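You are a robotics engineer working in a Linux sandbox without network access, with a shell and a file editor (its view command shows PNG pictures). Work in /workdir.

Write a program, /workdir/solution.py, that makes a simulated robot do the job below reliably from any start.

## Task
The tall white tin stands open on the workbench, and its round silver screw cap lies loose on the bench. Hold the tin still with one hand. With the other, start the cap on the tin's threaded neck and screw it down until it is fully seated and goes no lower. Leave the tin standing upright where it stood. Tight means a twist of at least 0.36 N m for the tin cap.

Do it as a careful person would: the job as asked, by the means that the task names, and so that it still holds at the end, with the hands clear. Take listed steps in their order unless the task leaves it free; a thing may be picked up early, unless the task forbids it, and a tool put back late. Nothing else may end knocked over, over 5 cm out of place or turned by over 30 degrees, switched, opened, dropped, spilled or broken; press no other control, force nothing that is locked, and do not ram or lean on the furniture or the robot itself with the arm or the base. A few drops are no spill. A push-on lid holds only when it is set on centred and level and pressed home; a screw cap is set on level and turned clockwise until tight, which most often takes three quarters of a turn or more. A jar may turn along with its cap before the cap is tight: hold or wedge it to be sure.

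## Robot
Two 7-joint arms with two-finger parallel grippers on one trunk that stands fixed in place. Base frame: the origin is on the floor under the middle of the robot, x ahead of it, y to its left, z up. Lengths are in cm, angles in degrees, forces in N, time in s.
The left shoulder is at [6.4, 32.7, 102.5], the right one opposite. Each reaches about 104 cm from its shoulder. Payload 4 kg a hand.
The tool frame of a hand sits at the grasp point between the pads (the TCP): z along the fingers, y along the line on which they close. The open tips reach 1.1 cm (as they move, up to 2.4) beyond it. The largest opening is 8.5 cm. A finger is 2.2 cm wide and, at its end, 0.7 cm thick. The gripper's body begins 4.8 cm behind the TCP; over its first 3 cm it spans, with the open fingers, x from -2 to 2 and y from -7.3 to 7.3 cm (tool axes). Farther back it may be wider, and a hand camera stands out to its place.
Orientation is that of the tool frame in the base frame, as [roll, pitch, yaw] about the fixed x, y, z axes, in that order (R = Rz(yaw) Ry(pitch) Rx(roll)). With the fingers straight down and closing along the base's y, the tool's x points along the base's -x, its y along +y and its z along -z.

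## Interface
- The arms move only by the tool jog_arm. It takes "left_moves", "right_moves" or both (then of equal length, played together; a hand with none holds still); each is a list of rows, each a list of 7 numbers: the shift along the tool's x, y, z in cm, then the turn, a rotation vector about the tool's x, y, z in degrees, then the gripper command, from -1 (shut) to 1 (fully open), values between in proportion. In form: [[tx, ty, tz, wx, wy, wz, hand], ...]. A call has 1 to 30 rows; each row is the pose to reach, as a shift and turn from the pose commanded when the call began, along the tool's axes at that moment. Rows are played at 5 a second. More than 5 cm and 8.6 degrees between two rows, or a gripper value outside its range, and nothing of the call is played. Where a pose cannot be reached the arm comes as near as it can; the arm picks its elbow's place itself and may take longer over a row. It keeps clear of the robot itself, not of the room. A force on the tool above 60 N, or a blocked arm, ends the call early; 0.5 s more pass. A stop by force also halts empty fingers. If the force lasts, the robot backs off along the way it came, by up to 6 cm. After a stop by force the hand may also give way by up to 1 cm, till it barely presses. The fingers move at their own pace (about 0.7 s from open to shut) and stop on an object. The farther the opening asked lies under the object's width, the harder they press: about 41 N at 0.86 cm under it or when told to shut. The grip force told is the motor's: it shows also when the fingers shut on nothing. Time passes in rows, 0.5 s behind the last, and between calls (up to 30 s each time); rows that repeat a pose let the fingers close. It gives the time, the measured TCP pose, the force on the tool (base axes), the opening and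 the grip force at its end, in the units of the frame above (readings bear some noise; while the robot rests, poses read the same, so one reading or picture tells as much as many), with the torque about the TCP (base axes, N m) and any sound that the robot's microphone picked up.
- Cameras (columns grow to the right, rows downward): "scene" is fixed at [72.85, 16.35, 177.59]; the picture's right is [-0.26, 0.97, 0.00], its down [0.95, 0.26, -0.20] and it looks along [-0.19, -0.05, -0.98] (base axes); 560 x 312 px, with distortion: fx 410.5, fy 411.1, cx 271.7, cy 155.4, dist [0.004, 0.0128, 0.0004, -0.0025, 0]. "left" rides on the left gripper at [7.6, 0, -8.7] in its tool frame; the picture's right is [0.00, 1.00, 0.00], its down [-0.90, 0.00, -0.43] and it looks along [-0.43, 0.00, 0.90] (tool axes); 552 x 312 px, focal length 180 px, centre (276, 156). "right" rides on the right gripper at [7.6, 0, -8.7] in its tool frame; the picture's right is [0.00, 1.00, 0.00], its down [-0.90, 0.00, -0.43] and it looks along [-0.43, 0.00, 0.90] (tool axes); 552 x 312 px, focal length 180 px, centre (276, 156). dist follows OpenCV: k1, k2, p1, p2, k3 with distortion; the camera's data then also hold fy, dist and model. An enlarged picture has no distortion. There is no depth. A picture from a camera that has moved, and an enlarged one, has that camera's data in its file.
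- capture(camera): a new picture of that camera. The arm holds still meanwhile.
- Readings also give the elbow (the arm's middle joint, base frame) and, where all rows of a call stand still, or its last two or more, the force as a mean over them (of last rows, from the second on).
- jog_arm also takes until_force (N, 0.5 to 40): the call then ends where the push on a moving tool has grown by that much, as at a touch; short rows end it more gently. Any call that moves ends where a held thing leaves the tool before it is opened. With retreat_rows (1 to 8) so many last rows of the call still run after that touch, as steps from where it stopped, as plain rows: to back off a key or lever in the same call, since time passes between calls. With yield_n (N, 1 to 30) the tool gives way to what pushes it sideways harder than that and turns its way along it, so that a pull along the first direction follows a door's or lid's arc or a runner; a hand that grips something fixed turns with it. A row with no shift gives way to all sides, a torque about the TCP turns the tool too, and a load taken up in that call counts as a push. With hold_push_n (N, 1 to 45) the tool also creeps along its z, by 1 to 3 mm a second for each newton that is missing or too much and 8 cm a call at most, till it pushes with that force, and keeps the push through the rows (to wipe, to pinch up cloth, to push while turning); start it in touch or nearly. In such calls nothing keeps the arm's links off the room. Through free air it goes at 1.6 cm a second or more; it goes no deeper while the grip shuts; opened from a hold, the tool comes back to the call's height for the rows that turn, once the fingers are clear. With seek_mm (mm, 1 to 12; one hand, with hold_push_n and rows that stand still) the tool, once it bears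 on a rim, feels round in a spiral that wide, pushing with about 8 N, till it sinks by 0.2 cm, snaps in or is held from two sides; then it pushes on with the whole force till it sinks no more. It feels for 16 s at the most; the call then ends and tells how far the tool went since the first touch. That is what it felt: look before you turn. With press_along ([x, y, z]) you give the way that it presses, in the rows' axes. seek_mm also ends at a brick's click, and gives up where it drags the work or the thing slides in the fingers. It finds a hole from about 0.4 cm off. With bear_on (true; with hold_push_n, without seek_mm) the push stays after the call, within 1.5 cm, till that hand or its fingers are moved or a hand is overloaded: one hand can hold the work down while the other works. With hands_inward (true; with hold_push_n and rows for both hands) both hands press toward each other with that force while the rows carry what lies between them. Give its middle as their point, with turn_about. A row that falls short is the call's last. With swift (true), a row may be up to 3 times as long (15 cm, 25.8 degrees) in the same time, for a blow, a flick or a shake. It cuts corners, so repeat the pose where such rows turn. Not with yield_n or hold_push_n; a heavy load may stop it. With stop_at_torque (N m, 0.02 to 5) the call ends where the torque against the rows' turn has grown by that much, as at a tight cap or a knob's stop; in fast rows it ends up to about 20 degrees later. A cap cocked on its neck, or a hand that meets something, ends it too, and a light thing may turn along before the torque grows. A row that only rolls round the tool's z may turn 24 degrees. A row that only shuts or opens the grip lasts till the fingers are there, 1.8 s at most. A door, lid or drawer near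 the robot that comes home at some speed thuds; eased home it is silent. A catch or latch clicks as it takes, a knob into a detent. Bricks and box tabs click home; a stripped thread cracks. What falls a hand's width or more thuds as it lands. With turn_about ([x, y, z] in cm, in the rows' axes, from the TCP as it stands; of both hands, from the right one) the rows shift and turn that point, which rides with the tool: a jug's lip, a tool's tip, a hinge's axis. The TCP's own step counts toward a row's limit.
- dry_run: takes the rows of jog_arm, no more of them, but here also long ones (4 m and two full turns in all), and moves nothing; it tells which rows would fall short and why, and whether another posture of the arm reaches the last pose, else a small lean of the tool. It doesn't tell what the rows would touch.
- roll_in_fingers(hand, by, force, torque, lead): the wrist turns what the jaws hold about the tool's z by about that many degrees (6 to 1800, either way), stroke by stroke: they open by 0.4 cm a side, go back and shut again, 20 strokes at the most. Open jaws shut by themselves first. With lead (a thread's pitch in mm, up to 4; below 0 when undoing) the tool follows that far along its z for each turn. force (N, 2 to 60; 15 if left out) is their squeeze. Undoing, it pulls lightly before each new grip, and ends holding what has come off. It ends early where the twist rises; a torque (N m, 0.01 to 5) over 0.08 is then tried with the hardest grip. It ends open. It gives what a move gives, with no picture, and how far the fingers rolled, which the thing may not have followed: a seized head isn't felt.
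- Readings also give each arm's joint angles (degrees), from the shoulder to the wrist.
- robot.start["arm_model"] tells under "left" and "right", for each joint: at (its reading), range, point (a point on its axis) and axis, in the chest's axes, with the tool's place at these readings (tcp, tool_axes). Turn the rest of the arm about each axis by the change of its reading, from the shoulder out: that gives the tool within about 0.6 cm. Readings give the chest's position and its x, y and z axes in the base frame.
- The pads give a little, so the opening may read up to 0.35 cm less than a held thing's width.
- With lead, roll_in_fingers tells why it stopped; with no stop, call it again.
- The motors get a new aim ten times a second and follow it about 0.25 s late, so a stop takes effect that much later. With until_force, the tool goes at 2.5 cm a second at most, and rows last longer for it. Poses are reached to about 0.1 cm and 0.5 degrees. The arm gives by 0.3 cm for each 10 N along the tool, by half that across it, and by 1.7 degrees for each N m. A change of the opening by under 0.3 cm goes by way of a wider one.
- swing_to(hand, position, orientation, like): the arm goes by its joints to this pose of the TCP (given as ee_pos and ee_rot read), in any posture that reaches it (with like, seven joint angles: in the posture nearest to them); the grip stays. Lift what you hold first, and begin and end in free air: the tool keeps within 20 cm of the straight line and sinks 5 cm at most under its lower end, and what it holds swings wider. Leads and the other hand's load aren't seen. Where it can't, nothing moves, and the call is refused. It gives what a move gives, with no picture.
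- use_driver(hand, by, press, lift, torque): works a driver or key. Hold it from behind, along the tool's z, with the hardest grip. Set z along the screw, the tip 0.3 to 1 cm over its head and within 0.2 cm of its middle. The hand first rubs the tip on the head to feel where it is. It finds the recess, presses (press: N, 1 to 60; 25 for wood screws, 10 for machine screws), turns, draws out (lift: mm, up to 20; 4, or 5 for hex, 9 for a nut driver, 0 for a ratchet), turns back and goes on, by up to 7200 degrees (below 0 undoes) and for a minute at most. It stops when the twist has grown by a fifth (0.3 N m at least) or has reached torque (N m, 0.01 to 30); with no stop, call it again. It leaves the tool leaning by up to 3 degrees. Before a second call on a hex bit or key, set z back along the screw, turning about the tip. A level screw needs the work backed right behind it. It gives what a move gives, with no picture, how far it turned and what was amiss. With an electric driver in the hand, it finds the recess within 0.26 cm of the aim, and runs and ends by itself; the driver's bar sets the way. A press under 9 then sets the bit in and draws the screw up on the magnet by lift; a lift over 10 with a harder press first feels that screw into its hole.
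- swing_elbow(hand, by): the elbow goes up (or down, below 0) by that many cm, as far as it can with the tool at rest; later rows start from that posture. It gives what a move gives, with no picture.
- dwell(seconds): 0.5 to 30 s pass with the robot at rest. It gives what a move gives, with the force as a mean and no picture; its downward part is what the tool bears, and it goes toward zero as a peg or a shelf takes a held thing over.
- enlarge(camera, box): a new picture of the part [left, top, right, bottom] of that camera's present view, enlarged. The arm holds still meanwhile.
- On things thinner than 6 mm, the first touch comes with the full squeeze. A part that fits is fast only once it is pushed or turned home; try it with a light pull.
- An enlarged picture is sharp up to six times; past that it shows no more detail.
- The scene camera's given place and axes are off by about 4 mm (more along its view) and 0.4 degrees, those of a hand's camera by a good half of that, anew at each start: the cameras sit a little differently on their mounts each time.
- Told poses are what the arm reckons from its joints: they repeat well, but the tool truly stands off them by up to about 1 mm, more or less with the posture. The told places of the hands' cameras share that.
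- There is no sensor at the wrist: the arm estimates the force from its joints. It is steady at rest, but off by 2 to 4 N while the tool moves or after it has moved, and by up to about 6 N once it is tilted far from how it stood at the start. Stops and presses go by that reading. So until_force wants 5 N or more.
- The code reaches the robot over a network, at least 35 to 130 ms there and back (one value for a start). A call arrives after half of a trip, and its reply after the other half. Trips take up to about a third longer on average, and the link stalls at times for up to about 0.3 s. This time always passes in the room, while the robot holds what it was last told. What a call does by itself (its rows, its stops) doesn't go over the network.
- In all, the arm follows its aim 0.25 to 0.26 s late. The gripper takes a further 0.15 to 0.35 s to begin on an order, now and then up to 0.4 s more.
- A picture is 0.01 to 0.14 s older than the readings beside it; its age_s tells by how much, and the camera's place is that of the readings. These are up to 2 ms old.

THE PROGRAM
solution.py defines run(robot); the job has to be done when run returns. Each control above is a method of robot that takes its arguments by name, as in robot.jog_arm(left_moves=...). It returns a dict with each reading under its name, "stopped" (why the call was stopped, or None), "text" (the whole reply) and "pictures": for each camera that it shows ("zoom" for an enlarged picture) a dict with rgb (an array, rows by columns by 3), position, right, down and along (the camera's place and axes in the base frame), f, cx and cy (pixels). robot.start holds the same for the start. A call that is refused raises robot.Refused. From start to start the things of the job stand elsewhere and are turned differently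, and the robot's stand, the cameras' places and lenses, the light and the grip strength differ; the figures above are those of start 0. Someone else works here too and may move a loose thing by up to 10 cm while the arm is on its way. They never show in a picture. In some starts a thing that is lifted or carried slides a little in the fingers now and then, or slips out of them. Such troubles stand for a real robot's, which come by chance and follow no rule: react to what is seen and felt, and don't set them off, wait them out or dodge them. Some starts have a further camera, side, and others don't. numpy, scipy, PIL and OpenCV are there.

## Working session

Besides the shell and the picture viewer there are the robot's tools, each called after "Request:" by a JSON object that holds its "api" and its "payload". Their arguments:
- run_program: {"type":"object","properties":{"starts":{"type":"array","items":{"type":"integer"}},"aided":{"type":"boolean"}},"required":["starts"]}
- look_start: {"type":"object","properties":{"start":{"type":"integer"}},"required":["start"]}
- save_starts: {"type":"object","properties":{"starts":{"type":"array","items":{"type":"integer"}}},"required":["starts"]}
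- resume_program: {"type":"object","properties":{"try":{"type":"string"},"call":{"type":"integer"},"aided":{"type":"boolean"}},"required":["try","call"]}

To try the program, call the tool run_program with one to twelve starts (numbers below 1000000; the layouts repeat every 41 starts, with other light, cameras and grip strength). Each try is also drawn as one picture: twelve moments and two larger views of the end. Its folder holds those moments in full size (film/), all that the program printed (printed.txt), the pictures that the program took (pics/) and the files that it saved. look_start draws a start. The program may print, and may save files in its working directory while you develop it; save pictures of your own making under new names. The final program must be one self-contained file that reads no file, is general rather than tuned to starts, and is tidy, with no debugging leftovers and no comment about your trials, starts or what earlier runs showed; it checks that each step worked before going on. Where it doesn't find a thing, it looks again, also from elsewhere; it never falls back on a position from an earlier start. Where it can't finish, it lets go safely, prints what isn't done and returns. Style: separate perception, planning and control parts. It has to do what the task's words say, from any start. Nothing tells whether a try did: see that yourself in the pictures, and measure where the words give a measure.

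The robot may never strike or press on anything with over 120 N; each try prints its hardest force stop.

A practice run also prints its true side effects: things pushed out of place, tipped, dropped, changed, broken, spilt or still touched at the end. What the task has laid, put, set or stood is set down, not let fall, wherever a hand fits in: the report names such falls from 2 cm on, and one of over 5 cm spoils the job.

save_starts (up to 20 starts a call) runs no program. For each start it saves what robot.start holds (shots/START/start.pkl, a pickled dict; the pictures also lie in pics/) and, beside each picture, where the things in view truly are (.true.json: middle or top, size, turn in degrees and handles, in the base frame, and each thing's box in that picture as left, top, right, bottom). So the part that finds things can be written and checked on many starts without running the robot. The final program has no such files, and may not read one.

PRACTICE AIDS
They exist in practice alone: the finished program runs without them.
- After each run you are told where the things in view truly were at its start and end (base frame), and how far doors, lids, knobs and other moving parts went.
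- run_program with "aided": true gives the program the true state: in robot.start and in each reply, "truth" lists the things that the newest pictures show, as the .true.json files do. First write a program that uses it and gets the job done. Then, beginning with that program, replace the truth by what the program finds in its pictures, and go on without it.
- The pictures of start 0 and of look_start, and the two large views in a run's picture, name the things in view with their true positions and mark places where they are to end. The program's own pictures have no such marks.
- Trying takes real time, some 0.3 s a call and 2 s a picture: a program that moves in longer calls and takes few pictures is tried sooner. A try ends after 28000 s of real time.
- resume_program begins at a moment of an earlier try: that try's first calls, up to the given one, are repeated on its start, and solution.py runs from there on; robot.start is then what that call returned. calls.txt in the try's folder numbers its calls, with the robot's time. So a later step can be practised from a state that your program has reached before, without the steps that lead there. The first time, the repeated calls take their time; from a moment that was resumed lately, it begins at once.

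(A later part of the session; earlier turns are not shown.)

Request:
{"api": "run_program", "payload": {"starts": [2197,9001,9014,9027,9040,9053,9066,9079,9092,9105,9118,9131]}}

```text
start 2197: the program ran to its end; ended at 236 s after 152 calls; force stops 0; side effects: none; picture: runs/030_start2197/film.png
truly, at the start (base frame, cm): mould release tin middle [74.6, 16.6, 86.1], turned -45.0 degrees
truly, at the end (base frame, cm): mould release tin middle [74.6, 16.6, 86.1], turned -42.0 degrees; tin cap middle [74.6, 16.6, 93.8], turned 74.0 degrees; good bin middle [74.2, 61.5, 81.0], turned -43.0 degrees; reject bin middle [65.1, 70.7, 81.0], turned -45.0 degrees
truly, parts that move: first near bristle tips slides from 0 (shut) to 28 (open) mm: -0 at the start, -0 to -0 on the way, -0 at the end; second near bristle tips slides from 0 (shut) to 28 (open) mm: -0 at the start, -0 to -0 on the way, -0 at the end; first near bristle tuft turns from 0 (shut) to 50 (open) degrees: 0 at the start, 0 to 0 on the way, 0 at the end; second near bristle tuft turns from 0 (shut) to 50 (open) degrees: -0 at the start, -0 to -0 on the way, -0 at the end
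The cap is seated and bore a twist of 0.64 N m.
The tin stands where it stood.

start 9001: the program ran to its end; ended at 220 s after 133 calls; force stops 0; side effects: none; picture: runs/030_start9001/film.png
truly, at the start (base frame, cm): mould release tin middle [67.5, 16.6, 86.1], turned -45.0 degrees
truly, at the end (base frame, cm): mould release tin middle [67.5, 16.6, 86.1], turned -41.0 degrees; tin cap middle [67.5, 16.6, 93.8], turned 73.0 degrees; good bin middle [67.2, 61.5, 81.0], turned -43.0 degrees; reject bin middle [58.0, 70.7, 81.0], turned -45.0 degrees
truly, parts that move: first near bristle tips slides from 0 (shut) to 28 (open) mm: -0 at the start, -0 to -0 on the way, -0 at the end; second near bristle tips slides from 0 (shut) to 28 (open) mm: -0 at the start, -0 to -0 on the way, -0 at the end; first near bristle tuft turns from 0 (shut) to 50 (open) degrees: 0 at the start, 0 to 0 on the way, 0 at the end; second near bristle tuft turns from 0 (shut) to 50 (open) degrees: -0 at the start, -0 to -0 on the way, -0 at the end
The cap is seated and bore a twist of 0.60 N m.
The tin stands where it stood.

start 9014: the program ran to its end; ended at 217 s after 132 calls; force stops 0; side effects: none; picture: runs/030_start9014/film.png
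truly, at the start (base frame, cm): mould release tin middle [71.1, 13.1, 86.1], turned -45.0 degrees
truly, at the end (base frame, cm): mould release tin middle [71.1, 13.1, 86.1], turned -44.0 degrees; tin cap middle [71.1, 13.1, 93.8], turned 69.0 degrees; good bin middle [70.7, 58.0, 81.0], turned -43.0 degrees; reject bin middle [61.5, 67.2, 81.0], turned -45.0 degrees
truly, parts that move: first near bristle tips slides from 0 (shut) to 28 (open) mm: -0 at the start, -0 to -0 on the way, -0 at the end; second near bristle tips slides from 0 (shut) to 28 (open) mm: -0 at the start, -0 to -0 on the way, -0 at the end; first near bristle tuft turns from 0 (shut) to 50 (open) degrees: 0 at the start, 0 to 0 on the way, 0 at the end; second near bristle tuft turns from 0 (shut) to 50 (open) degrees: -0 at the start, -0 to -0 on the way, -0 at the end
The cap is seated and bore a twist of 0.72 N m.
The tin stands where it stood.

start 9027: the program ran to its end; ended at 217 s after 134 calls; force stops 0; side effects: none; picture: runs/030_start9027/film.png
truly, at the start (base frame, cm): mould release tin middle [67.5, 9.6, 86.1], turned -45.0 degrees
truly, at the end (base frame, cm): mould release tin middle [67.5, 9.6, 86.1], turned -46.0 degrees; tin cap middle [67.5, 9.6, 93.8], turned 69.0 degrees; good bin middle [67.2, 54.5, 81.0], turned -43.0 degrees; reject bin middle [58.0, 63.7, 81.0], turned -45.0 degrees; raw component middle [94.1, 42.8, 78.7], turned -38.0 degrees; batch card middle [96.9, 7.1, 78.0], turned -42.0 degrees
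truly, parts that move: first near bristle tips slides from 0 (shut) to 28 (open) mm: -0 at the start, -0 to -0 on the way, -0 at the end; second near bristle tips slides from 0 (shut) to 28 (open) mm: -0 at the start, -0 to -0 on the way, -0 at the end; first near bristle tuft turns from 0 (shut) to 50 (open) degrees: 0 at the start, 0 to 0 on the way, 0 at the end; second near bristle tuft turns from 0 (shut) to 50 (open) degrees: -0 at the start, -0 to -0 on the way, -0 at the end
The cap is seated and bore a twist of 0.59 N m.
The tin stands where it stood.

start 9040: the program ran to its end; ended at 221 s after 134 calls; force stops 0; side effects: none; picture: runs/030_start9040/film.png
truly, at the start (base frame, cm): mould release tin middle [71.1, 13.1, 86.1], turned -45.0 degrees
truly, at the end (base frame, cm): mould release tin middle [71.0, 13.0, 86.1], turned -43.0 degrees; tin cap middle [71.0, 13.0, 93.8], turned 69.0 degrees; good bin middle [70.7, 58.0, 81.0], turned -43.0 degrees; reject bin middle [61.5, 67.2, 81.0], turned -45.0 degrees
truly, parts that move: first near bristle tips slides from 0 (shut) to 28 (open) mm: -0 at the start, -0 to -0 on the way, -0 at the end; second near bristle tips slides from 0 (shut) to 28 (open) mm: -0 at the start, -0 to -0 on the way, -0 at the end; first near bristle tuft turns from 0 (shut) to 50 (open) degrees: 0 at the start, 0 to 0 on the way, 0 at the end; second near bristle tuft turns from 0 (shut) to 50 (open) degrees: -0 at the start, -0 to -0 on the way, -0 at the end
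The cap is seated and bore a twist of 0.77 N m.
The tin stands where it stood.

start 9053: the program ran to its end; ended at 240 s after 137 calls; force stops 0; side effects: none; picture: runs/030_start9053/film.png
truly, at the start (base frame, cm): mould release tin middle [67.5, 2.5, 86.1], turned -45.0 degrees
truly, at the end (base frame, cm): mould release tin middle [67.5, 2.6, 86.1], turned -51.0 degrees; tin cap middle [67.5, 2.6, 93.8], turned 59.0 degrees; good bin middle [67.2, 47.4, 81.0], turned -43.0 degrees; reject bin middle [58.0, 56.6, 81.0], turned -45.0 degrees; raw component middle [94.1, 35.7, 78.7], turned -38.0 degrees; batch card middle [96.9, 0.0, 78.0], turned -42.0 degrees; ink pad middle [85.9, 49.9, 78.8], turned -45.0 degrees
The cap is seated and bore a twist of 0.89 N m.
The tin stands where it stood.

start 9066: the program ran to its end; ended at 216 s after 135 calls; force stops 0; side effects: none; picture: runs/030_start9066/film.png
truly, at the start (base frame, cm): mould release tin middle [49.5, -36.0, 86.1], turned -90.0 degrees; tin cap middle [49.0, -52.0, 78.7], turned -90.0 degrees; good bin middle [81.0, -4.0, 81.0], turned -88.0 degrees; reject bin middle [81.0, 9.0, 81.0], turned -90.0 degrees
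truly, at the end (base frame, cm): mould release tin middle [49.5, -36.0, 86.1], turned -89.0 degrees; tin cap middle [49.5, -36.0, 93.8], turned 32.0 degrees; good bin middle [81.0, -4.0, 81.0], turned -88.0 degrees
truly, parts that move: first near bristle tips slides from 0 (shut) to 28 (open) mm: -0 at the start, -0 to -0 on the way, -0 at the end; second near bristle tips slides from 0 (shut) to 28 (open) mm: -0 at the start, -0 to -0 on the way, -0 at the end; first near bristle tuft turns from 0 (shut) to 50 (open) degrees: 0 at the start, 0 to 0 on the way, 0 at the end; second near bristle tuft turns from 0 (shut) to 50 (open) degrees: -0 at the start, -0 to -0 on the way, -0 at the end; first left bristle tips slides from 0 (shut) to 28 (open) mm: -0 at the start, -0 to -0 on the way, -0 at the end; first left bristle tuft turns from 0 (shut) to 50 (open) degrees: 0 at the start, 0 to 0 on the way, 0 at the end
The cap is seated and bore a twist of 0.69 N m.
The tin stands where it stood.

start 9079: the program ran to its end; ended at 611 s after 540 calls; force stops 0; side effects: release tin/cap on the floor; picture: runs/030_start9079/film.png
truly, at the start (base frame, cm): mould release tin middle [71.1, -8.1, 86.1], turned -45.0 degrees
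truly, at the end (base frame, cm): mould release tin middle [71.0, -8.1, 86.1], turned -45.0 degrees
Setback: stopped in row 12 (right hand): the held thing left the tool; the commanded pose is now the measured one.
Setback: stopped in row 27 (right hand): the held thing left the tool; the commanded pose is now the measured one.
Setback: the cap is not found on the bench.
Setback: the cap is not found on the bench.
Setback: the cap is not found on the bench.
Setback: the cap is not found on the bench.
Setback: the cap is not found on the bench.
Setback: the cap is not found on the bench.
Setback: the cap is not found on the bench.
Setback: the cap is not found on the bench.
Setback: the cap is not found on the bench.
Setback: the cap is not found on the bench.
Not done: the cap is not screwed down tight.

start 9092: the program ran to its end; ended at 215 s after 132 calls; force stops 0; side effects: none; picture: runs/030_start9092/film.png
truly, at the start (base frame, cm): mould release tin middle [67.5, 16.6, 86.1], turned -45.0 degrees
truly, at the end (base frame, cm): mould release tin middle [67.5, 16.4, 86.1], turned -44.0 degrees; tin cap middle [67.5, 16.4, 93.8], turned 73.0 degrees; good bin middle [67.2, 61.5, 81.0], turned -43.0 degrees; reject bin middle [58.0, 70.7, 81.0], turned -45.0 degrees
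truly, parts that move: first near bristle tips slides from 0 (shut) to 28 (open) mm: -0 at the start, -0 to -0 on the way, -0 at the end; second near bristle tips slides from 0 (shut) to 28 (open) mm: -0 at the start, -0 to -0 on the way, -0 at the end; first near bristle tuft turns from 0 (shut) to 50 (open) degrees: 0 at the start, 0 to 0 on the way, 0 at the end; second near bristle tuft turns from 0 (shut) to 50 (open) degrees: -0 at the start, -0 to -0 on the way, -0 at the end; first left bristle tips slides from 0 (shut) to 28 (open) mm: -0 at the start, -0 to -0 on the way, -0 at the end; first left bristle tuft turns from 0 (shut) to 50 (open) degrees: 0 at the start, 0 to 0 on the way, 0 at the end
The cap is seated and bore a twist of 0.64 N m.
The tin stands where it stood.

start 9105: the program ran to its end; ended at 217 s after 136 calls; force stops 0; side effects: none; picture: runs/030_start9105/film.png
truly, at the start (base frame, cm): mould release tin middle [71.1, -8.1, 86.1], turned -45.0 degrees
truly, at the end (base frame, cm): mould release tin middle [71.1, -8.0, 86.1], turned -56.0 degrees; tin cap middle [71.1, -8.0, 93.8], turned 57.0 degrees; good bin middle [70.7, 36.8, 81.0], turned -43.0 degrees; reject bin middle [61.5, 46.0, 81.0], turned -45.0 degrees; raw component middle [97.6, 25.1, 78.7], turned -38.0 degrees; ink pad middle [89.4, 39.3, 78.8], turned -45.0 degrees; raw component middle [101.3, 21.5, 78.7], turned -44.0 degrees; batch card middle [100.4, -10.6, 78.0], turned -42.0 degrees
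The cap is seated and bore a twist of 0.58 N m.
The tin stands where it stood.

start 9118: the program ran to its end; ended at 230 s after 135 calls; force stops 0; side effects: none; picture: runs/030_start9118/film.png
truly, at the start (base frame, cm): mould release tin middle [64.0, 6.0, 86.1], turned -45.0 degrees
truly, at the end (base frame, cm): mould release tin middle [64.0, 6.0, 86.1], turned -51.0 degrees; tin cap middle [64.0, 6.0, 93.8], turned 60.0 degrees; good bin middle [63.6, 50.9, 81.0], turned -43.0 degrees; reject bin middle [54.4, 60.1, 81.0], turned -45.0 degrees; raw component middle [90.6, 39.3, 78.7], turned -38.0 degrees; batch card middle [93.3, 3.6, 78.0], turned -42.0 degrees
The cap is seated and bore a twist of 0.79 N m.
The tin stands where it stood.

start 9131: the program ran to its end; ended at 232 s after 136 calls; force stops 0; side effects: none; picture: runs/030_start9131/film.png
truly, at the start (base frame, cm): mould release tin middle [44.5, -41.0, 86.1], turned -90.0 degrees; tin cap middle [44.0, -57.0, 78.7], turned -90.0 degrees
truly, at the end (base frame, cm): mould release tin middle [44.5, -41.0, 86.1], turned -88.0 degrees; tin cap middle [44.5, -41.0, 93.8], turned 37.0 degrees; good bin middle [76.0, -9.0, 81.0], turned -88.0 degrees; reject bin middle [76.0, 4.0, 81.0], turned -90.0 degrees
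truly, parts that move: first near bristle tips slides from 0 (shut) to 28 (open) mm: -0 at the start, -0 to -0 on the way, -0 at the end; second near bristle tips slides from 0 (shut) to 28 (open) mm: -0 at the start, -0 to -0 on the way, -0 at the end; first near bristle tuft turns from 0 (shut) to 50 (open) degrees: 0 at the start, 0 to 0 on the way, 0 at the end; second near bristle tuft turns from 0 (shut) to 50 (open) degrees: -0 at the start, -0 to -0 on the way, -0 at the end; first left bristle tuft turns from 0 (shut) to 50 (open) degrees: 0 at the start, 0 to 0 on the way, 0 at the end
The cap is seated and bore a twist of 0.77 N m.
The tin stands where it stood.
```

```bash
cd /workdir && cmp solution.py dev/solution_030.py && echo same && wc -l solution.py && ls runs/030_start9079 && cat runs/030_start9079/printed.txt && cat runs/030_start9079/calls.txt | cut -c1-220
```

```text
same
1364 solution.py
calls.txt
film
film.png
pics
printed.txt
solution.py
Setback: stopped in row 12 (right hand): the held thing left the tool; the commanded pose is now the measured one.
Setback: stopped in row 27 (right hand): the held thing left the tool; the commanded pose is now the measured one.
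Setback: the cap is not found on the bench.
Setback: the cap is not found on the bench.
Setback: the cap is not found on the bench.
Setback: the cap is not found on the bench.
Setback: the cap is not found on the bench.
Setback: the cap is not found on the bench.
Setback: the cap is not found on the bench.
Setback: the cap is not found on the bench.
Setback: the cap is not found on the bench.
Setback: the cap is not found on the bench.
Not done: the cap is not screwed down tight.
1 0.1 s capture
2 1.6 s enlarge
3 1.7 s capture
4 1.9 s enlarge
5 11.8 s swing_to
6 12.9 s dwell
7 15.9 s jog_arm
8 15.9 s capture
9 18.9 s jog_arm
10 19.0 s capture
11 21.5 s jog_arm
12 21.6 s capture
13 23.4 s jog_arm
14 27.9 s jog_arm
15 29.7 s jog_arm
16 29.8 s capture
17 30.2 s enlarge
18 38.2 s swing_to
19 39.3 s dwell
20 44.0 s jog_arm
21 44.1 s capture
22 44.2 s enlarge
23 49.4 s jog_arm
24 49.4 s capture
25 49.5 s enlarge
26 52.9 s jog_arm
27 53.0 s capture
28 53.0 s enlarge
29 55.7 s jog_arm
30 58.1 s jog_arm
31 58.1 s capture
32 58.2 s enlarge
33 59.6 s jog_arm
34 59.7 s capture
35 59.8 s enlarge
36 61.6 s jog_arm
37 66.6 s jog_arm
38 67.7 s dwell
39 69.3 s jog_arm
40 71.2 s jog_arm
41 74.1 s jog_arm
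42 75.2 s dwell
43 77.4 s jog_arm
44 78.4 s dwell
45 80.4 s jog_arm
46 81.8 s jog_arm
47 83.9 s jog_arm
48 86.6 s swing_to
49 87.7 s dwell
50 87.7 s enlarge
51 88.2 s capture
52 88.5 s enlarge
53 90.2 s jog_arm
54 91.0 s swing_to
55 92.1 s dwell
56 95.7 s jog_arm
57 96.7 s dwell
58 98.1 s jog_arm
59 100.5 s jog_arm
60 100.5 s capture
61 100.6 s enlarge
62 102.5 s jog_arm
63 102.5 s capture
64 102.6 s enlarge
65 105.5 s jog_arm
66 109.5 s jog_arm
67 111.9 s jog_arm
68 118.5 s jog_arm
69 121.0 s jog_arm
70 123.2 s jog_arm
71 124.3 s dwell
72 126.2 s jog_arm
73 128.4 s jog_arm
74 130.6 s jog_arm
75 134.6 s swing_to
76 135.7 s dwell
77 135.8 s capture
78 136.0 s enlarge
79 137.4 s jog_arm
80 138.2 s swing_to
81 139.3 s dwell
82 142.9 s jog_arm
83 145.3 s jog_arm
84 146.3 s dwell
85 147.7 s jog_arm
86 147.8 s capture
87 147.8 s enlarge
88 149.3 s jog_arm
89 149.3 s capture
90 149.4 s enlarge
91 151.8 s jog_arm
92 153.7 s jog_arm
93 156.1 s jog_arm
94 156.2 s capture
95 156.3 s enlarge
96 158.1 s jog_arm
97 163.2 s jog_arm
98 164.3 s dwell
99 165.8 s jog_arm
100 167.8 s jog_arm
101 173.7 s jog_arm
102 174.8 s dwell
103 176.9 s jog_arm
104 178.0 s dwell
105 180.0 s jog_arm
106 184.9 s jog_arm
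107 187.1 s jog_arm
108 189.4 s swing_to
109 190.5 s dwell
110 190.5 s enlarge
111 191.1 s capture
112 191.4 s enlarge
113 192.0 s capture
114 192.3 s enlarge
115 192.9 s capture
116 193.1 s enlarge
117 193.7 s enlarge
118 194.2 s enlarge
119 196.6 s jog_arm
120 199.2 s swing_to
121 200.3 s dwell
122 200.3 s capture
123 200.6 s enlarge
124 201.1 s enlarge
125 201.7 s enlarge
126 202.3 s capture
127 202.5 s enlarge
128 205.3 s swing_to
129 206.4 s dwell
130 206.5 s capture
131 206.7 s capture
132 207.0 s enlarge
133 211.0 s swing_to
134 212.1 s dwell
135 212.2 s capture
136 212.4 s enlarge
137 212.9 s capture
138 213.2 s enlarge
139 215.1 s jog_arm
140 218.4 s swing_to
141 219.4 s dwell
142 220.8 s jog_arm
143 221.8 s dwell
144 225.8 s jog_arm
145 228.2 s jog_arm
146 228.2 s capture
147 229.6 s enlarge
148 229.7 s capture
149 229.9 s enlarge
150 230.4 s enlarge
151 231.0 s capture
152 231.2 s enlarge
153 231.8 s enlarge
154 232.3 s capture
155 232.6 s enlarge
156 233.1 s enlarge
157 233.6 s enlarge
158 237.6 s jog_arm
159 245.7 s swing_to
160 246.8 s dwell
161 246.8 s capture
162 247.1 s capture
163 247.4 s enlarge
164 250.4 s swing_to
165 251.4 s dwell
166 251.5 s capture
167 251.8 s capture
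168 252.0 s enlarge
169 255.8 s swing_to
170 256.8 s dwell
171 256.9 s capture
172 257.1 s capture
173 257.4 s enlarge
174 259.9 s jog_arm
175 262.4 s swing_to
176 263.5 s dwell
177 263.6 s capture
178 263.9 s enlarge
179 264.4 s enlarge
180 264.9 s capture
181 265.2 s enlarge
182 268.1 s swing_to
183 269.2 s dwell
184 269.2 s capture
185 269.5 s capture
186 269.8 s enlarge
187 273.8 s swing_to
188 274.9 s dwell
189 274.9 s capture
190 275.2 s capture
191 275.5 s enlarge
192 277.3 s jog_arm
193 280.6 s swing_to
194 281.7 s dwell
195 281.8 s capture
196 283.1 s enlarge
197 283.2 s capture
198 283.5 s enlarge
199 284.0 s capture
200 284.3 s capture
201 284.6 s enlarge
202 286.9 s swing_to
203 288.0 s dwell
204 288.1 s capture
205 288.3 s capture
206 288.6 s enlarge
207 291.9 s swing_to
208 292.9 s dwell
209 293.0 s capture
210 293.2 s capture
211 293.5 s enlarge
212 297.5 s swing_to
213 298.6 s dwell
214 298.6 s capture
215 298.9 s capture
216 299.1 s enlarge
217 301.5 s jog_arm
218 304.1 s swing_to
219 305.2 s dwell
220 305.2 s capture
221 305.5 s enlarge
222 305.9 s enlarge
223 306.4 s capture
224 306.6 s enlarge
225 309.5 s swing_to
226 310.5 s dwell
227 310.6 s capture
228 310.8 s capture
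229 311.1 s enlarge
230 315.1 s swing_to
231 316.1 s dwell
232 316.2 s capture
233 316.4 s capture
234 316.7 s enlarge
235 318.5 s jog_arm
236 321.9 s swing_to
237 322.9 s dwell
238 323.0 s capture
239 324.4 s enlarge
240 324.5 s capture
241 324.8 s enlarge
242 325.2 s capture
243 325.5 s capture
244 325.7 s enlarge
245 327.7 s swing_to
246 328.8 s dwell
247 328.9 s capture
248 329.1 s capture
249 329.4 s enlarge
250 332.4 s swing_to
251 333.4 s dwell
252 333.5 s capture
253 333.7 s capture
254 334.0 s enlarge
255 338.0 s swing_to
256 339.0 s dwell
257 339.1 s capture
258 339.4 s capture
259 339.6 s enlarge
260 342.0 s jog_arm
261 344.6 s swing_to
262 345.7 s dwell
263 345.7 s capture
264 346.0 s enlarge
265 346.5 s enlarge
266 347.0 s capture
267 347.2 s enlarge
268 350.2 s swing_to
269 351.3 s dwell
270 351.3 s capture
271 351.6 s capture
272 351.8 s enlarge
273 355.9 s swing_to
274 356.9 s dwell
275 357.0 s capture
276 357.2 s capture
277 357.5 s enlarge
278 359.3 s jog_arm
279 362.6 s swing_to
280 363.7 s dwell
281 363.8 s capture
282 365.1 s enlarge
283 365.2 s capture
284 365.5 s enlarge
285 366.0 s capture
286 366.2 s capture
287 366.5 s enlarge
288 368.9 s swing_to
289 369.9 s dwell
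290 370.0 s capture
291 370.2 s capture
292 370.5 s enlarge
293 373.5 s swing_to
294 374.6 s dwell
295 374.6 s capture
296 374.9 s capture
297 375.1 s enlarge
298 379.1 s swing_to
299 380.2 s dwell
300 380.2 s capture
301 380.5 s capture
302 380.8 s enlarge
303 383.2 s jog_arm
304 385.8 s swing_to
305 386.8 s dwell
306 386.9 s capture
307 387.1 s enlarge
308 387.6 s capture
309 387.9 s enlarge
310 390.8 s swing_to
311 391.9 s dwell
312 391.9 s capture
313 392.2 s capture
314 392.4 s enlarge
315 396.5 s swing_to
316 397.5 s dwell
317 397.6 s capture
318 397.9 s capture
319 398.1 s enlarge
320 399.9 s jog_arm
321 403.2 s swing_to
322 404.3 s dwell
323 404.4 s capture
324 405.8 s enlarge
325 405.9 s capture
326 406.1 s enlarge
327 406.6 s capture
328 406.9 s capture
329 407.2 s enlarge
330 409.5 s swing_to
331 410.6 s dwell
332 410.6 s capture
333 410.9 s capture
334 411.1 s enlarge
335 414.3 s swing_to
336 415.3 s dwell
337 415.4 s capture
338 415.6 s capture
339 415.9 s enlarge
340 419.9 s swing_to
341 421.0 s dwell
342 421.1 s capture
343 421.3 s capture
344 421.6 s enlarge
345 424.0 s jog_arm
346 426.6 s swing_to
347 427.6 s dwell
348 427.7 s capture
349 428.0 s enlarge
350 428.5 s enlarge
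351 428.9 s capture
352 429.2 s enlarge
353 431.9 s swing_to
354 433.0 s dwell
355 433.1 s capture
356 433.3 s capture
357 433.5 s enlarge
358 437.6 s swing_to
359 438.7 s dwell
360 438.8 s capture
361 439.0 s capture
362 439.2 s enlarge
363 441.0 s jog_arm
364 444.3 s swing_to
365 445.4 s dwell
366 445.4 s capture
367 446.7 s enlarge
368 446.8 s capture
369 447.1 s enlarge
370 447.6 s capture
371 447.8 s capture
372 448.1 s enlarge
373 450.1 s swing_to
374 451.1 s dwell
375 451.2 s capture
376 451.4 s capture
377 451.7 s enlarge
378 454.6 s swing_to
379 455.7 s dwell
380 455.8 s capture
381 456.0 s capture
382 456.2 s enlarge
383 460.2 s swing_to
384 461.3 s dwell
385 461.3 s capture
386 461.6 s capture
387 461.8 s enlarge
388 464.2 s jog_arm
389 466.8 s swing_to
390 467.8 s dwell
391 467.9 s capture
392 468.1 s enlarge
393 468.6 s capture
394 468.8 s enlarge
395 471.6 s swing_to
396 472.7 s dwell
397 472.7 s capture
398 473.0 s capture
399 473.2 s enlarge
400 477.2 s swing_to
401 478.2 s dwell
402 478.3 s capture
403 478.6 s capture
404 478.8 s enlarge
405 480.6 s jog_arm
406 483.9 s swing_to
407 485.0 s dwell
408 485.1 s capture
409 486.5 s enlarge
410 486.6 s capture
411 486.9 s enlarge
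412 487.4 s capture
413 487.7 s capture
414 487.9 s enlarge
415 489.9 s swing_to
416 490.9 s dwell
417 491.0 s capture
418 491.3 s capture
419 491.6 s enlarge
420 494.6 s swing_to
421 495.7 s dwell
422 495.7 s capture
423 496.0 s capture
424 496.3 s enlarge
425 500.3 s swing_to
426 501.4 s dwell
427 501.4 s capture
428 501.7 s capture
429 501.9 s enlarge
430 504.4 s jog_arm
431 507.0 s swing_to
432 508.0 s dwell
433 508.1 s capture
434 508.4 s enlarge
435 508.9 s enlarge
436 509.4 s capture
437 509.7 s enlarge
438 512.7 s swing_to
439 513.8 s dwell
440 513.9 s capture
441 514.1 s capture
442 514.4 s enlarge
443 518.4 s swing_to
444 519.5 s dwell
445 519.5 s capture
446 519.8 s capture
447 520.0 s enlarge
448 521.9 s jog_arm
449 525.2 s swing_to
450 526.3 s dwell
451 526.3 s capture
452 527.6 s enlarge
453 527.7 s capture
454 528.0 s enlarge
455 528.5 s capture
456 528.7 s capture
457 528.9 s enlarge
458 531.3 s swing_to
459 532.4 s dwell
460 532.4 s capture
461 532.6 s capture
462 532.9 s enlarge
463 535.8 s swing_to
464 536.9 s dwell
465 536.9 s capture
466 537.2 s enlarge
467 537.7 s capture
468 538.0 s enlarge
469 542.0 s swing_to
470 543.0 s dwell
471 543.1 s capture
472 543.4 s capture
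473 543.6 s enlarge
474 546.0 s jog_arm
475 548.6 s swing_to
476 549.7 s dwell
477 549.7 s capture
478 550.0 s enlarge
479 550.4 s enlarge
480 550.9 s capture
481 551.1 s enlarge
482 553.9 s swing_to
483 554.9 s dwell
484 555.0 s capture
485 555.2 s capture
486 555.5 s enlarge
487 559.5 s swing_to
488 560.5 s dwell
489 560.6 s capture
490 560.8 s capture
491 561.1 s enlarge
492 562.9 s jog_arm
493 566.2 s swing_to
494 567.2 s dwell
495 567.3 s capture
496 568.7 s enlarge
497 568.8 s capture
498 569.0 s enlarge
499 569.5 s capture
500 569.8 s capture
501 570.1 s enlarge
502 572.3 s swing_to
503 573.4 s dwell
504 573.5 s capture
505 573.7 s capture
506 574.0 s enlarge
507 576.9 s swing_to
508 578.0 s dwell
509 578.0 s capture
510 578.3 s capture
511 578.5 s enlarge
512 582.6 s swing_to
513 583.6 s dwell
514 583.7 s capture
515 583.9 s capture
516 584.2 s enlarge
517 586.6 s jog_arm
518 589.2 s swing_to
519 590.2 s dwell
520 590.3 s capture
521 590.6 s enlarge
522 591.0 s enlarge
523 591.5 s capture
524 591.8 s enlarge
525 594.7 s swing_to
526 595.8 s dwell
527 595.9 s capture
528 596.1 s capture
529 596.4 s enlarge
530 600.4 s swing_to
531 601.4 s dwell
532 601.5 s capture
533 601.7 s capture
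534 602.0 s enlarge
535 603.8 s jog_arm
536 607.1 s swing_to
537 608.2 s dwell
538 609.5 s jog_arm
539 610.3 s swing_to
540 611.4 s dwell
```

View /workdir/runs/030_start9079/film.png

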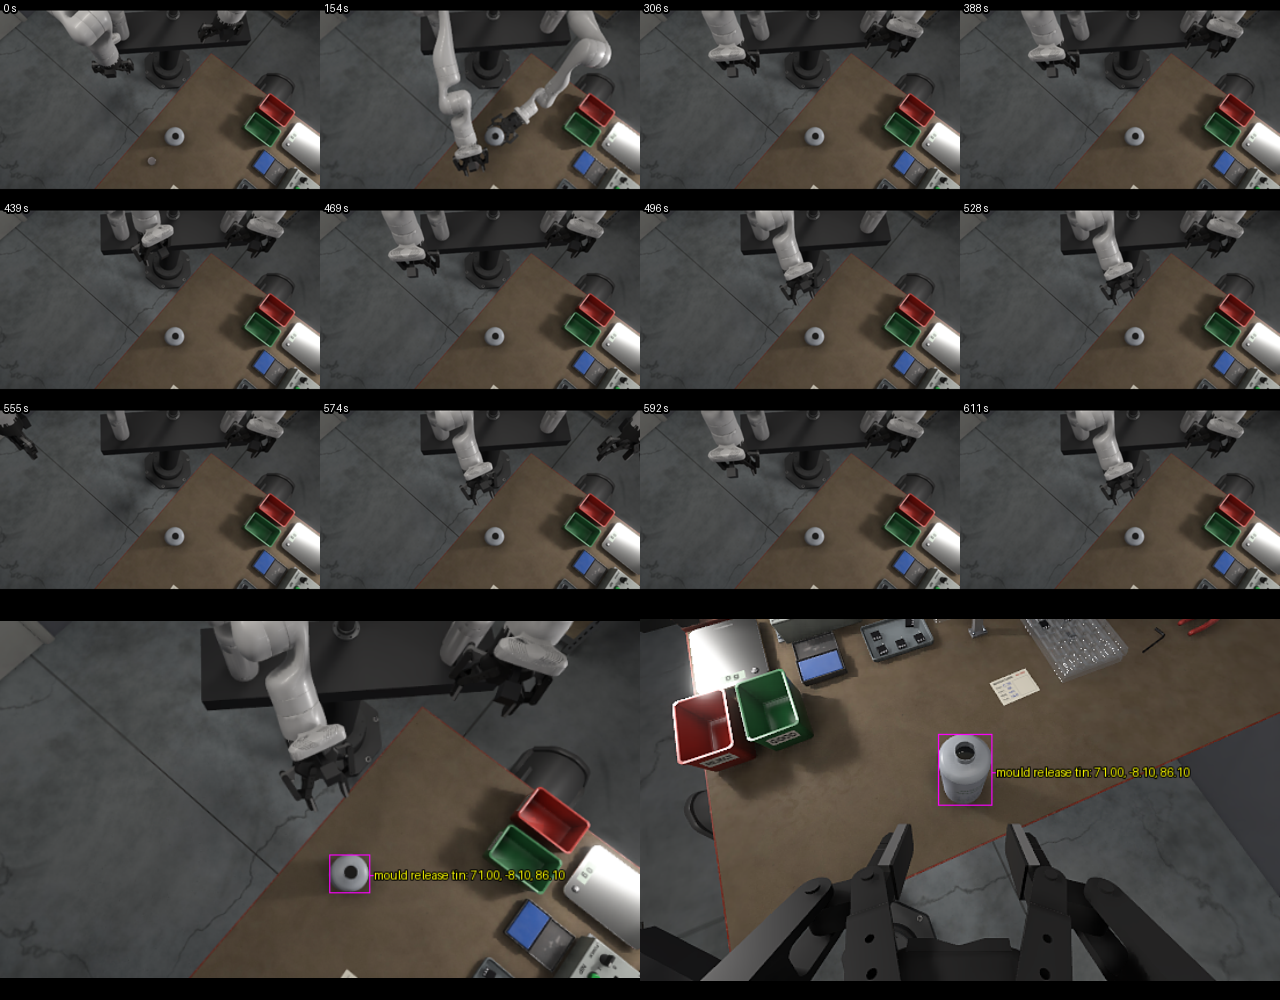

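Request:
{"api": "run_program", "payload": {"starts": [20011,20018,20025,20032,20039,20046,20053,20060,20067,20074,20081,20088]}}

```text
start 20011: the program ran to its end; ended at 228 s after 144 calls; force stops 0; side effects: none; picture: runs/031_start20011/film.png
truly, at the start (base frame, cm): mould release tin middle [71.1, -8.1, 86.1], turned -45.0 degrees
truly, at the end (base frame, cm): mould release tin middle [71.1, -8.0, 86.1], turned -57.0 degrees; tin cap middle [71.1, -8.0, 93.8], turned 56.0 degrees; good bin middle [70.7, 36.8, 81.0], turned -43.0 degrees; reject bin middle [61.5, 46.0, 81.0], turned -45.0 degrees; raw component middle [97.6, 25.1, 78.7], turned -38.0 degrees; ink pad middle [89.4, 39.3, 78.8], turned -45.0 degrees; raw component middle [101.3, 21.5, 78.7], turned -44.0 degrees; batch card middle [100.4, -10.6, 78.0], turned -42.0 degrees
truly, parts that move: first near bristle tips slides from 0 (shut) to 28 (open) mm: -0 at the start, -0 to -0 on the way, -0 at the end; second near bristle tips slides from 0 (shut) to 28 (open) mm: -0 at the start, -0 to -0 on the way, -0 at the end; first near bristle tuft turns from 0 (shut) to 50 (open) degrees: 0 at the start, 0 to 0 on the way, 0 at the end; second near bristle tuft turns from 0 (shut) to 50 (open) degrees: -0 at the start, -0 to -0 on the way, -0 at the end
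The cap is seated and bore a twist of 0.67 N m.
The tin stands where it stood.

start 20018: the program ran to its end; ended at 234 s after 145 calls; force stops 0; side effects: none; picture: runs/031_start20018/film.png
truly, at the start (base frame, cm): mould release tin middle [78.1, 6.0, 86.1], turned -45.0 degrees
truly, at the end (base frame, cm): mould release tin middle [78.0, 5.9, 86.1], turned -46.0 degrees; tin cap middle [78.0, 5.9, 93.8], turned 70.0 degrees; good bin middle [77.8, 50.9, 81.0], turned -43.0 degrees; reject bin middle [68.6, 60.1, 81.0], turned -45.0 degrees
truly, parts that move: first near bristle tuft turns from 0 (shut) to 50 (open) degrees: 0 at the start, 0 to 0 on the way, 0 at the end; second near bristle tuft turns from 0 (shut) to 50 (open) degrees: -0 at the start, -0 to -0 on the way, -0 at the end; first near bristle tips slides from 0 (shut) to 28 (open) mm: -0 at the start, -0 to -0 on the way, -0 at the end; second near bristle tips slides from 0 (shut) to 28 (open) mm: -0 at the start, -0 to -0 on the way, -0 at the end
The cap is seated and bore a twist of 0.94 N m.
The tin stands where it stood.

start 20025: the program ran to its end; ended at 224 s after 135 calls; force stops 0; side effects: none; picture: runs/031_start20025/film.png
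truly, at the start (base frame, cm): mould release tin middle [71.1, 6.0, 86.1], turned -45.0 degrees
truly, at the end (base frame, cm): mould release tin middle [71.0, 5.9, 86.1], turned -48.0 degrees; tin cap middle [71.0, 5.9, 93.8], turned 67.0 degrees; good bin middle [70.7, 50.9, 81.0], turned -43.0 degrees; reject bin middle [61.5, 60.1, 81.0], turned -45.0 degrees
truly, parts that move: second near bristle tips slides from 0 (shut) to 28 (open) mm: -0 at the start, -0 to -0 on the way, -0 at the end; first near bristle tuft turns from 0 (shut) to 50 (open) degrees: 0 at the start, 0 to 0 on the way, 0 at the end; second near bristle tuft turns from 0 (shut) to 50 (open) degrees: -0 at the start, -0 to -0 on the way, -0 at the end
The cap is seated and bore a twist of 0.59 N m.
The tin stands where it stood.

start 20032: the program ran to its end; ended at 254 s after 153 calls; force stops 0; side effects: none; picture: runs/031_start20032/film.png
truly, at the start (base frame, cm): mould release tin middle [74.6, 16.6, 86.1], turned -45.0 degrees
truly, at the end (base frame, cm): mould release tin middle [74.7, 16.6, 86.1], turned -41.0 degrees; tin cap middle [74.7, 16.6, 93.8], turned 73.0 degrees; good bin middle [74.2, 61.5, 81.0], turned -43.0 degrees; reject bin middle [65.1, 70.7, 81.0], turned -45.0 degrees
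truly, parts that move: first near bristle tips slides from 0 (shut) to 28 (open) mm: -0 at the start, -0 to -0 on the way, -0 at the end; second near bristle tips slides from 0 (shut) to 28 (open) mm: -0 at the start, -0 to -0 on the way, -0 at the end; first near bristle tuft turns from 0 (shut) to 50 (open) degrees: 0 at the start, 0 to 0 on the way, 0 at the end; second near bristle tuft turns from 0 (shut) to 50 (open) degrees: -0 at the start, -0 to -0 on the way, -0 at the end
The cap is seated and bore a twist of 0.84 N m.
The tin stands where it stood.

start 20039: the program ran to its end; ended at 218 s after 131 calls; force stops 0; side effects: none; picture: runs/031_start20039/film.png
truly, at the start (base frame, cm): mould release tin middle [67.5, 16.6, 86.1], turned -45.0 degrees
truly, at the end (base frame, cm): mould release tin middle [67.5, 16.5, 86.1], turned -42.0 degrees; tin cap middle [67.5, 16.5, 93.8], turned 73.0 degrees; good bin middle [67.2, 61.5, 81.0], turned -43.0 degrees; reject bin middle [58.0, 70.7, 81.0], turned -45.0 degrees
truly, parts that move: first near bristle tips slides from 0 (shut) to 28 (open) mm: -0 at the start, -0 to -0 on the way, -0 at the end; second near bristle tips slides from 0 (shut) to 28 (open) mm: -0 at the start, -0 to -0 on the way, -0 at the end; first near bristle tuft turns from 0 (shut) to 50 (open) degrees: 0 at the start, 0 to 0 on the way, 0 at the end; second near bristle tuft turns from 0 (shut) to 50 (open) degrees: -0 at the start, -0 to -0 on the way, -0 at the end; first left bristle tuft turns from 0 (shut) to 50 (open) degrees: 0 at the start, 0 to 0 on the way, 0 at the end
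The cap is seated and bore a twist of 0.53 N m.
The tin stands where it stood.

start 20046: the program ran to its end; ended at 216 s after 132 calls; force stops 0; side effects: none; picture: runs/031_start20046/film.png
truly, at the start (base frame, cm): mould release tin middle [64.0, -1.0, 86.1], turned -45.0 degrees
truly, at the end (base frame, cm): mould release tin middle [64.0, -1.0, 86.1], turned -46.0 degrees; tin cap middle [64.0, -1.0, 93.8], turned 64.0 degrees; good bin middle [63.6, 43.9, 81.0], turned -43.0 degrees; reject bin middle [54.4, 53.1, 81.0], turned -45.0 degrees; raw component middle [90.6, 32.2, 78.7], turned -38.0 degrees; ink pad middle [82.3, 46.3, 78.8], turned -45.0 degrees; raw component middle [94.2, 28.5, 78.7], turned -44.0 degrees; batch card middle [93.3, -3.5, 78.0], turned -42.0 degrees
truly, parts that move: first near bristle tips slides from 0 (shut) to 28 (open) mm: -0 at the start, -0 to -0 on the way, -0 at the end; first near bristle tuft turns from 0 (shut) to 50 (open) degrees: 0 at the start, 0 to 0 on the way, 0 at the end
The cap is seated and bore a twist of 0.58 N m.
The tin stands where it stood.

start 20053: the program ran to its end; ended at 214 s after 133 calls; force stops 0; side effects: none; picture: runs/031_start20053/film.png
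truly, at the start (base frame, cm): mould release tin middle [71.1, 6.0, 86.1], turned -45.0 degrees; good bin middle [70.7, 50.9, 81.0], turned -43.0 degrees
truly, at the end (base frame, cm): mould release tin middle [71.1, 6.0, 86.1], turned -47.0 degrees; tin cap middle [71.1, 6.0, 93.8], turned 66.0 degrees; good bin middle [70.7, 50.9, 81.0], turned -43.0 degrees; reject bin middle [61.5, 60.1, 81.0], turned -45.0 degrees; raw component middle [97.6, 39.3, 78.7], turned -38.0 degrees
truly, parts that move: second near bristle tips slides from 0 (shut) to 28 (open) mm: -0 at the start, -0 to -0 on the way, -0 at the end; first near bristle tuft turns from 0 (shut) to 50 (open) degrees: 0 at the start, 0 to 0 on the way, 0 at the end; second near bristle tuft turns from 0 (shut) to 50 (open) degrees: -0 at the start, -0 to -0 on the way, -0 at the end
The cap is seated and bore a twist of 0.69 N m.
The tin stands where it stood.

start 20060: the program ran to its end; ended at 229 s after 137 calls; force stops 0; side effects: none; picture: runs/031_start20060/film.png
truly, at the start (base frame, cm): mould release tin middle [67.5, 2.5, 86.1], turned -45.0 degrees
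truly, at the end (base frame, cm): mould release tin middle [67.6, 2.5, 86.1], turned -51.0 degrees; tin cap middle [67.6, 2.5, 93.8], turned 64.0 degrees; good bin middle [67.2, 47.4, 81.0], turned -43.0 degrees; reject bin middle [58.0, 56.6, 81.0], turned -45.0 degrees; raw component middle [94.1, 35.7, 78.7], turned -38.0 degrees; ink pad middle [85.9, 49.9, 78.8], turned -45.0 degrees; batch card middle [96.9, 0.0, 78.0], turned -42.0 degrees; raw component middle [97.8, 32.1, 78.7], turned -44.0 degrees
truly, parts that move: first near bristle tips slides from 0 (shut) to 28 (open) mm: -0 at the start, -0 to -0 on the way, -0 at the end; second near bristle tips slides from 0 (shut) to 28 (open) mm: -0 at the start, -0 to -0 on the way, -0 at the end; first near bristle tuft turns from 0 (shut) to 50 (open) degrees: 0 at the start, 0 to 0 on the way, 0 at the end; second near bristle tuft turns from 0 (shut) to 50 (open) degrees: -0 at the start, -0 to -0 on the way, -0 at the end; first left bristle tips slides from 0 (shut) to 28 (open) mm: -0 at the start, -0 to -0 on the way, -0 at the end
The cap is seated and bore a twist of 0.65 N m.
The tin stands where it stood.

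start 20067: the program ran to its end; ended at 219 s after 139 calls; force stops 0; side effects: none; picture: runs/031_start20067/film.png
truly, at the start (base frame, cm): mould release tin middle [71.1, -8.1, 86.1], turned -45.0 degrees
truly, at the end (base frame, cm): mould release tin middle [70.9, -8.1, 86.1], turned -57.0 degrees; tin cap middle [70.9, -8.1, 93.8], turned 57.0 degrees; good bin middle [70.7, 36.8, 81.0], turned -43.0 degrees; reject bin middle [61.5, 46.0, 81.0], turned -45.0 degrees; raw component middle [97.6, 25.1, 78.7], turned -38.0 degrees; ink pad middle [89.4, 39.3, 78.8], turned -45.0 degrees; batch card middle [100.4, -10.6, 78.0], turned -42.0 degrees; raw component middle [101.3, 21.5, 78.7], turned -44.0 degrees
The cap is seated and bore a twist of 0.79 N m.
The tin stands where it stood.

start 20074: the program ran to its end; ended at 307 s after 197 calls; force stops 0; side effects: none; picture: runs/031_start20074/film.png
truly, at the start (base frame, cm): mould release tin middle [74.6, 2.5, 86.1], turned -45.0 degrees
truly, at the end (base frame, cm): mould release tin middle [74.6, 2.5, 86.1], turned -49.0 degrees; tin cap middle [74.6, 2.5, 93.8], turned 51.0 degrees; good bin middle [74.2, 47.4, 81.0], turned -43.0 degrees; reject bin middle [65.0, 56.6, 81.0], turned -45.0 degrees; batch card middle [103.9, 0.0, 78.0], turned -42.0 degrees; raw component middle [101.2, 35.7, 78.7], turned -38.0 degrees
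truly, parts that move: second near bristle tips slides from 0 (shut) to 28 (open) mm: -0 at the start, -0 to -0 on the way, -0 at the end; second near bristle tuft turns from 0 (shut) to 50 (open) degrees: -0 at the start, -0 to -0 on the way, -0 at the end
Setback: stopped in row 12 (right hand): the held thing left the tool; the commanded pose is now the measured one.
Setback: stopped in row 11 (right hand): the held thing left the tool; the commanded pose is now the measured one.
The cap is seated and bore a twist of 0.65 N m.
The tin stands where it stood.

start 20081: the program ran to its end; ended at 231 s after 137 calls; force stops 0; side effects: none; picture: runs/031_start20081/film.png
truly, at the start (base frame, cm): mould release tin middle [49.5, -36.0, 86.1], turned -90.0 degrees; tin cap middle [49.0, -52.0, 78.7], turned -90.0 degrees; batch card middle [68.5, -58.5, 78.0], turned -87.0 degrees
truly, at the end (base frame, cm): mould release tin middle [49.4, -36.0, 86.1], turned -88.0 degrees; tin cap middle [49.4, -36.0, 93.8], turned 33.0 degrees; good bin middle [81.0, -4.0, 81.0], turned -88.0 degrees; reject bin middle [81.0, 9.0, 81.0], turned -90.0 degrees
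truly, parts that move: first near bristle tips slides from 0 (shut) to 28 (open) mm: -0 at the start, -0 to -0 on the way, -0 at the end; second near bristle tips slides from 0 (shut) to 28 (open) mm: -0 at the start, -0 to -0 on the way, -0 at the end; first near bristle tuft turns from 0 (shut) to 50 (open) degrees: 0 at the start, 0 to 0 on the way, 0 at the end; second near bristle tuft turns from 0 (shut) to 50 (open) degrees: -0 at the start, -0 to -0 on the way, -0 at the end; first left bristle tuft turns from 0 (shut) to 50 (open) degrees: 0 at the start, 0 to 0 on the way, 0 at the end
The cap is seated and bore a twist of 0.80 N m.
The tin stands where it stood.

start 20088: the program ran to its end; ended at 227 s after 132 calls; force stops 0; side effects: none; picture: runs/031_start20088/film.png
truly, at the start (base frame, cm): mould release tin middle [64.0, -1.1, 86.1], turned -45.0 degrees
truly, at the end (base frame, cm): mould release tin middle [63.7, -1.0, 86.1], turned -55.0 degrees; tin cap middle [63.7, -1.0, 93.8], turned 55.0 degrees; good bin middle [63.6, 43.8, 81.0], turned -43.0 degrees; reject bin middle [54.4, 53.0, 81.0], turned -45.0 degrees; raw component middle [90.6, 32.2, 78.7], turned -38.0 degrees; ink pad middle [82.4, 46.3, 78.8], turned -45.0 degrees; raw component middle [94.3, 28.5, 78.7], turned -44.0 degrees; batch card middle [93.3, -3.5, 78.0], turned -42.0 degrees
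The cap is seated and bore a twist of 0.75 N m.
The tin stands where it stood.
```

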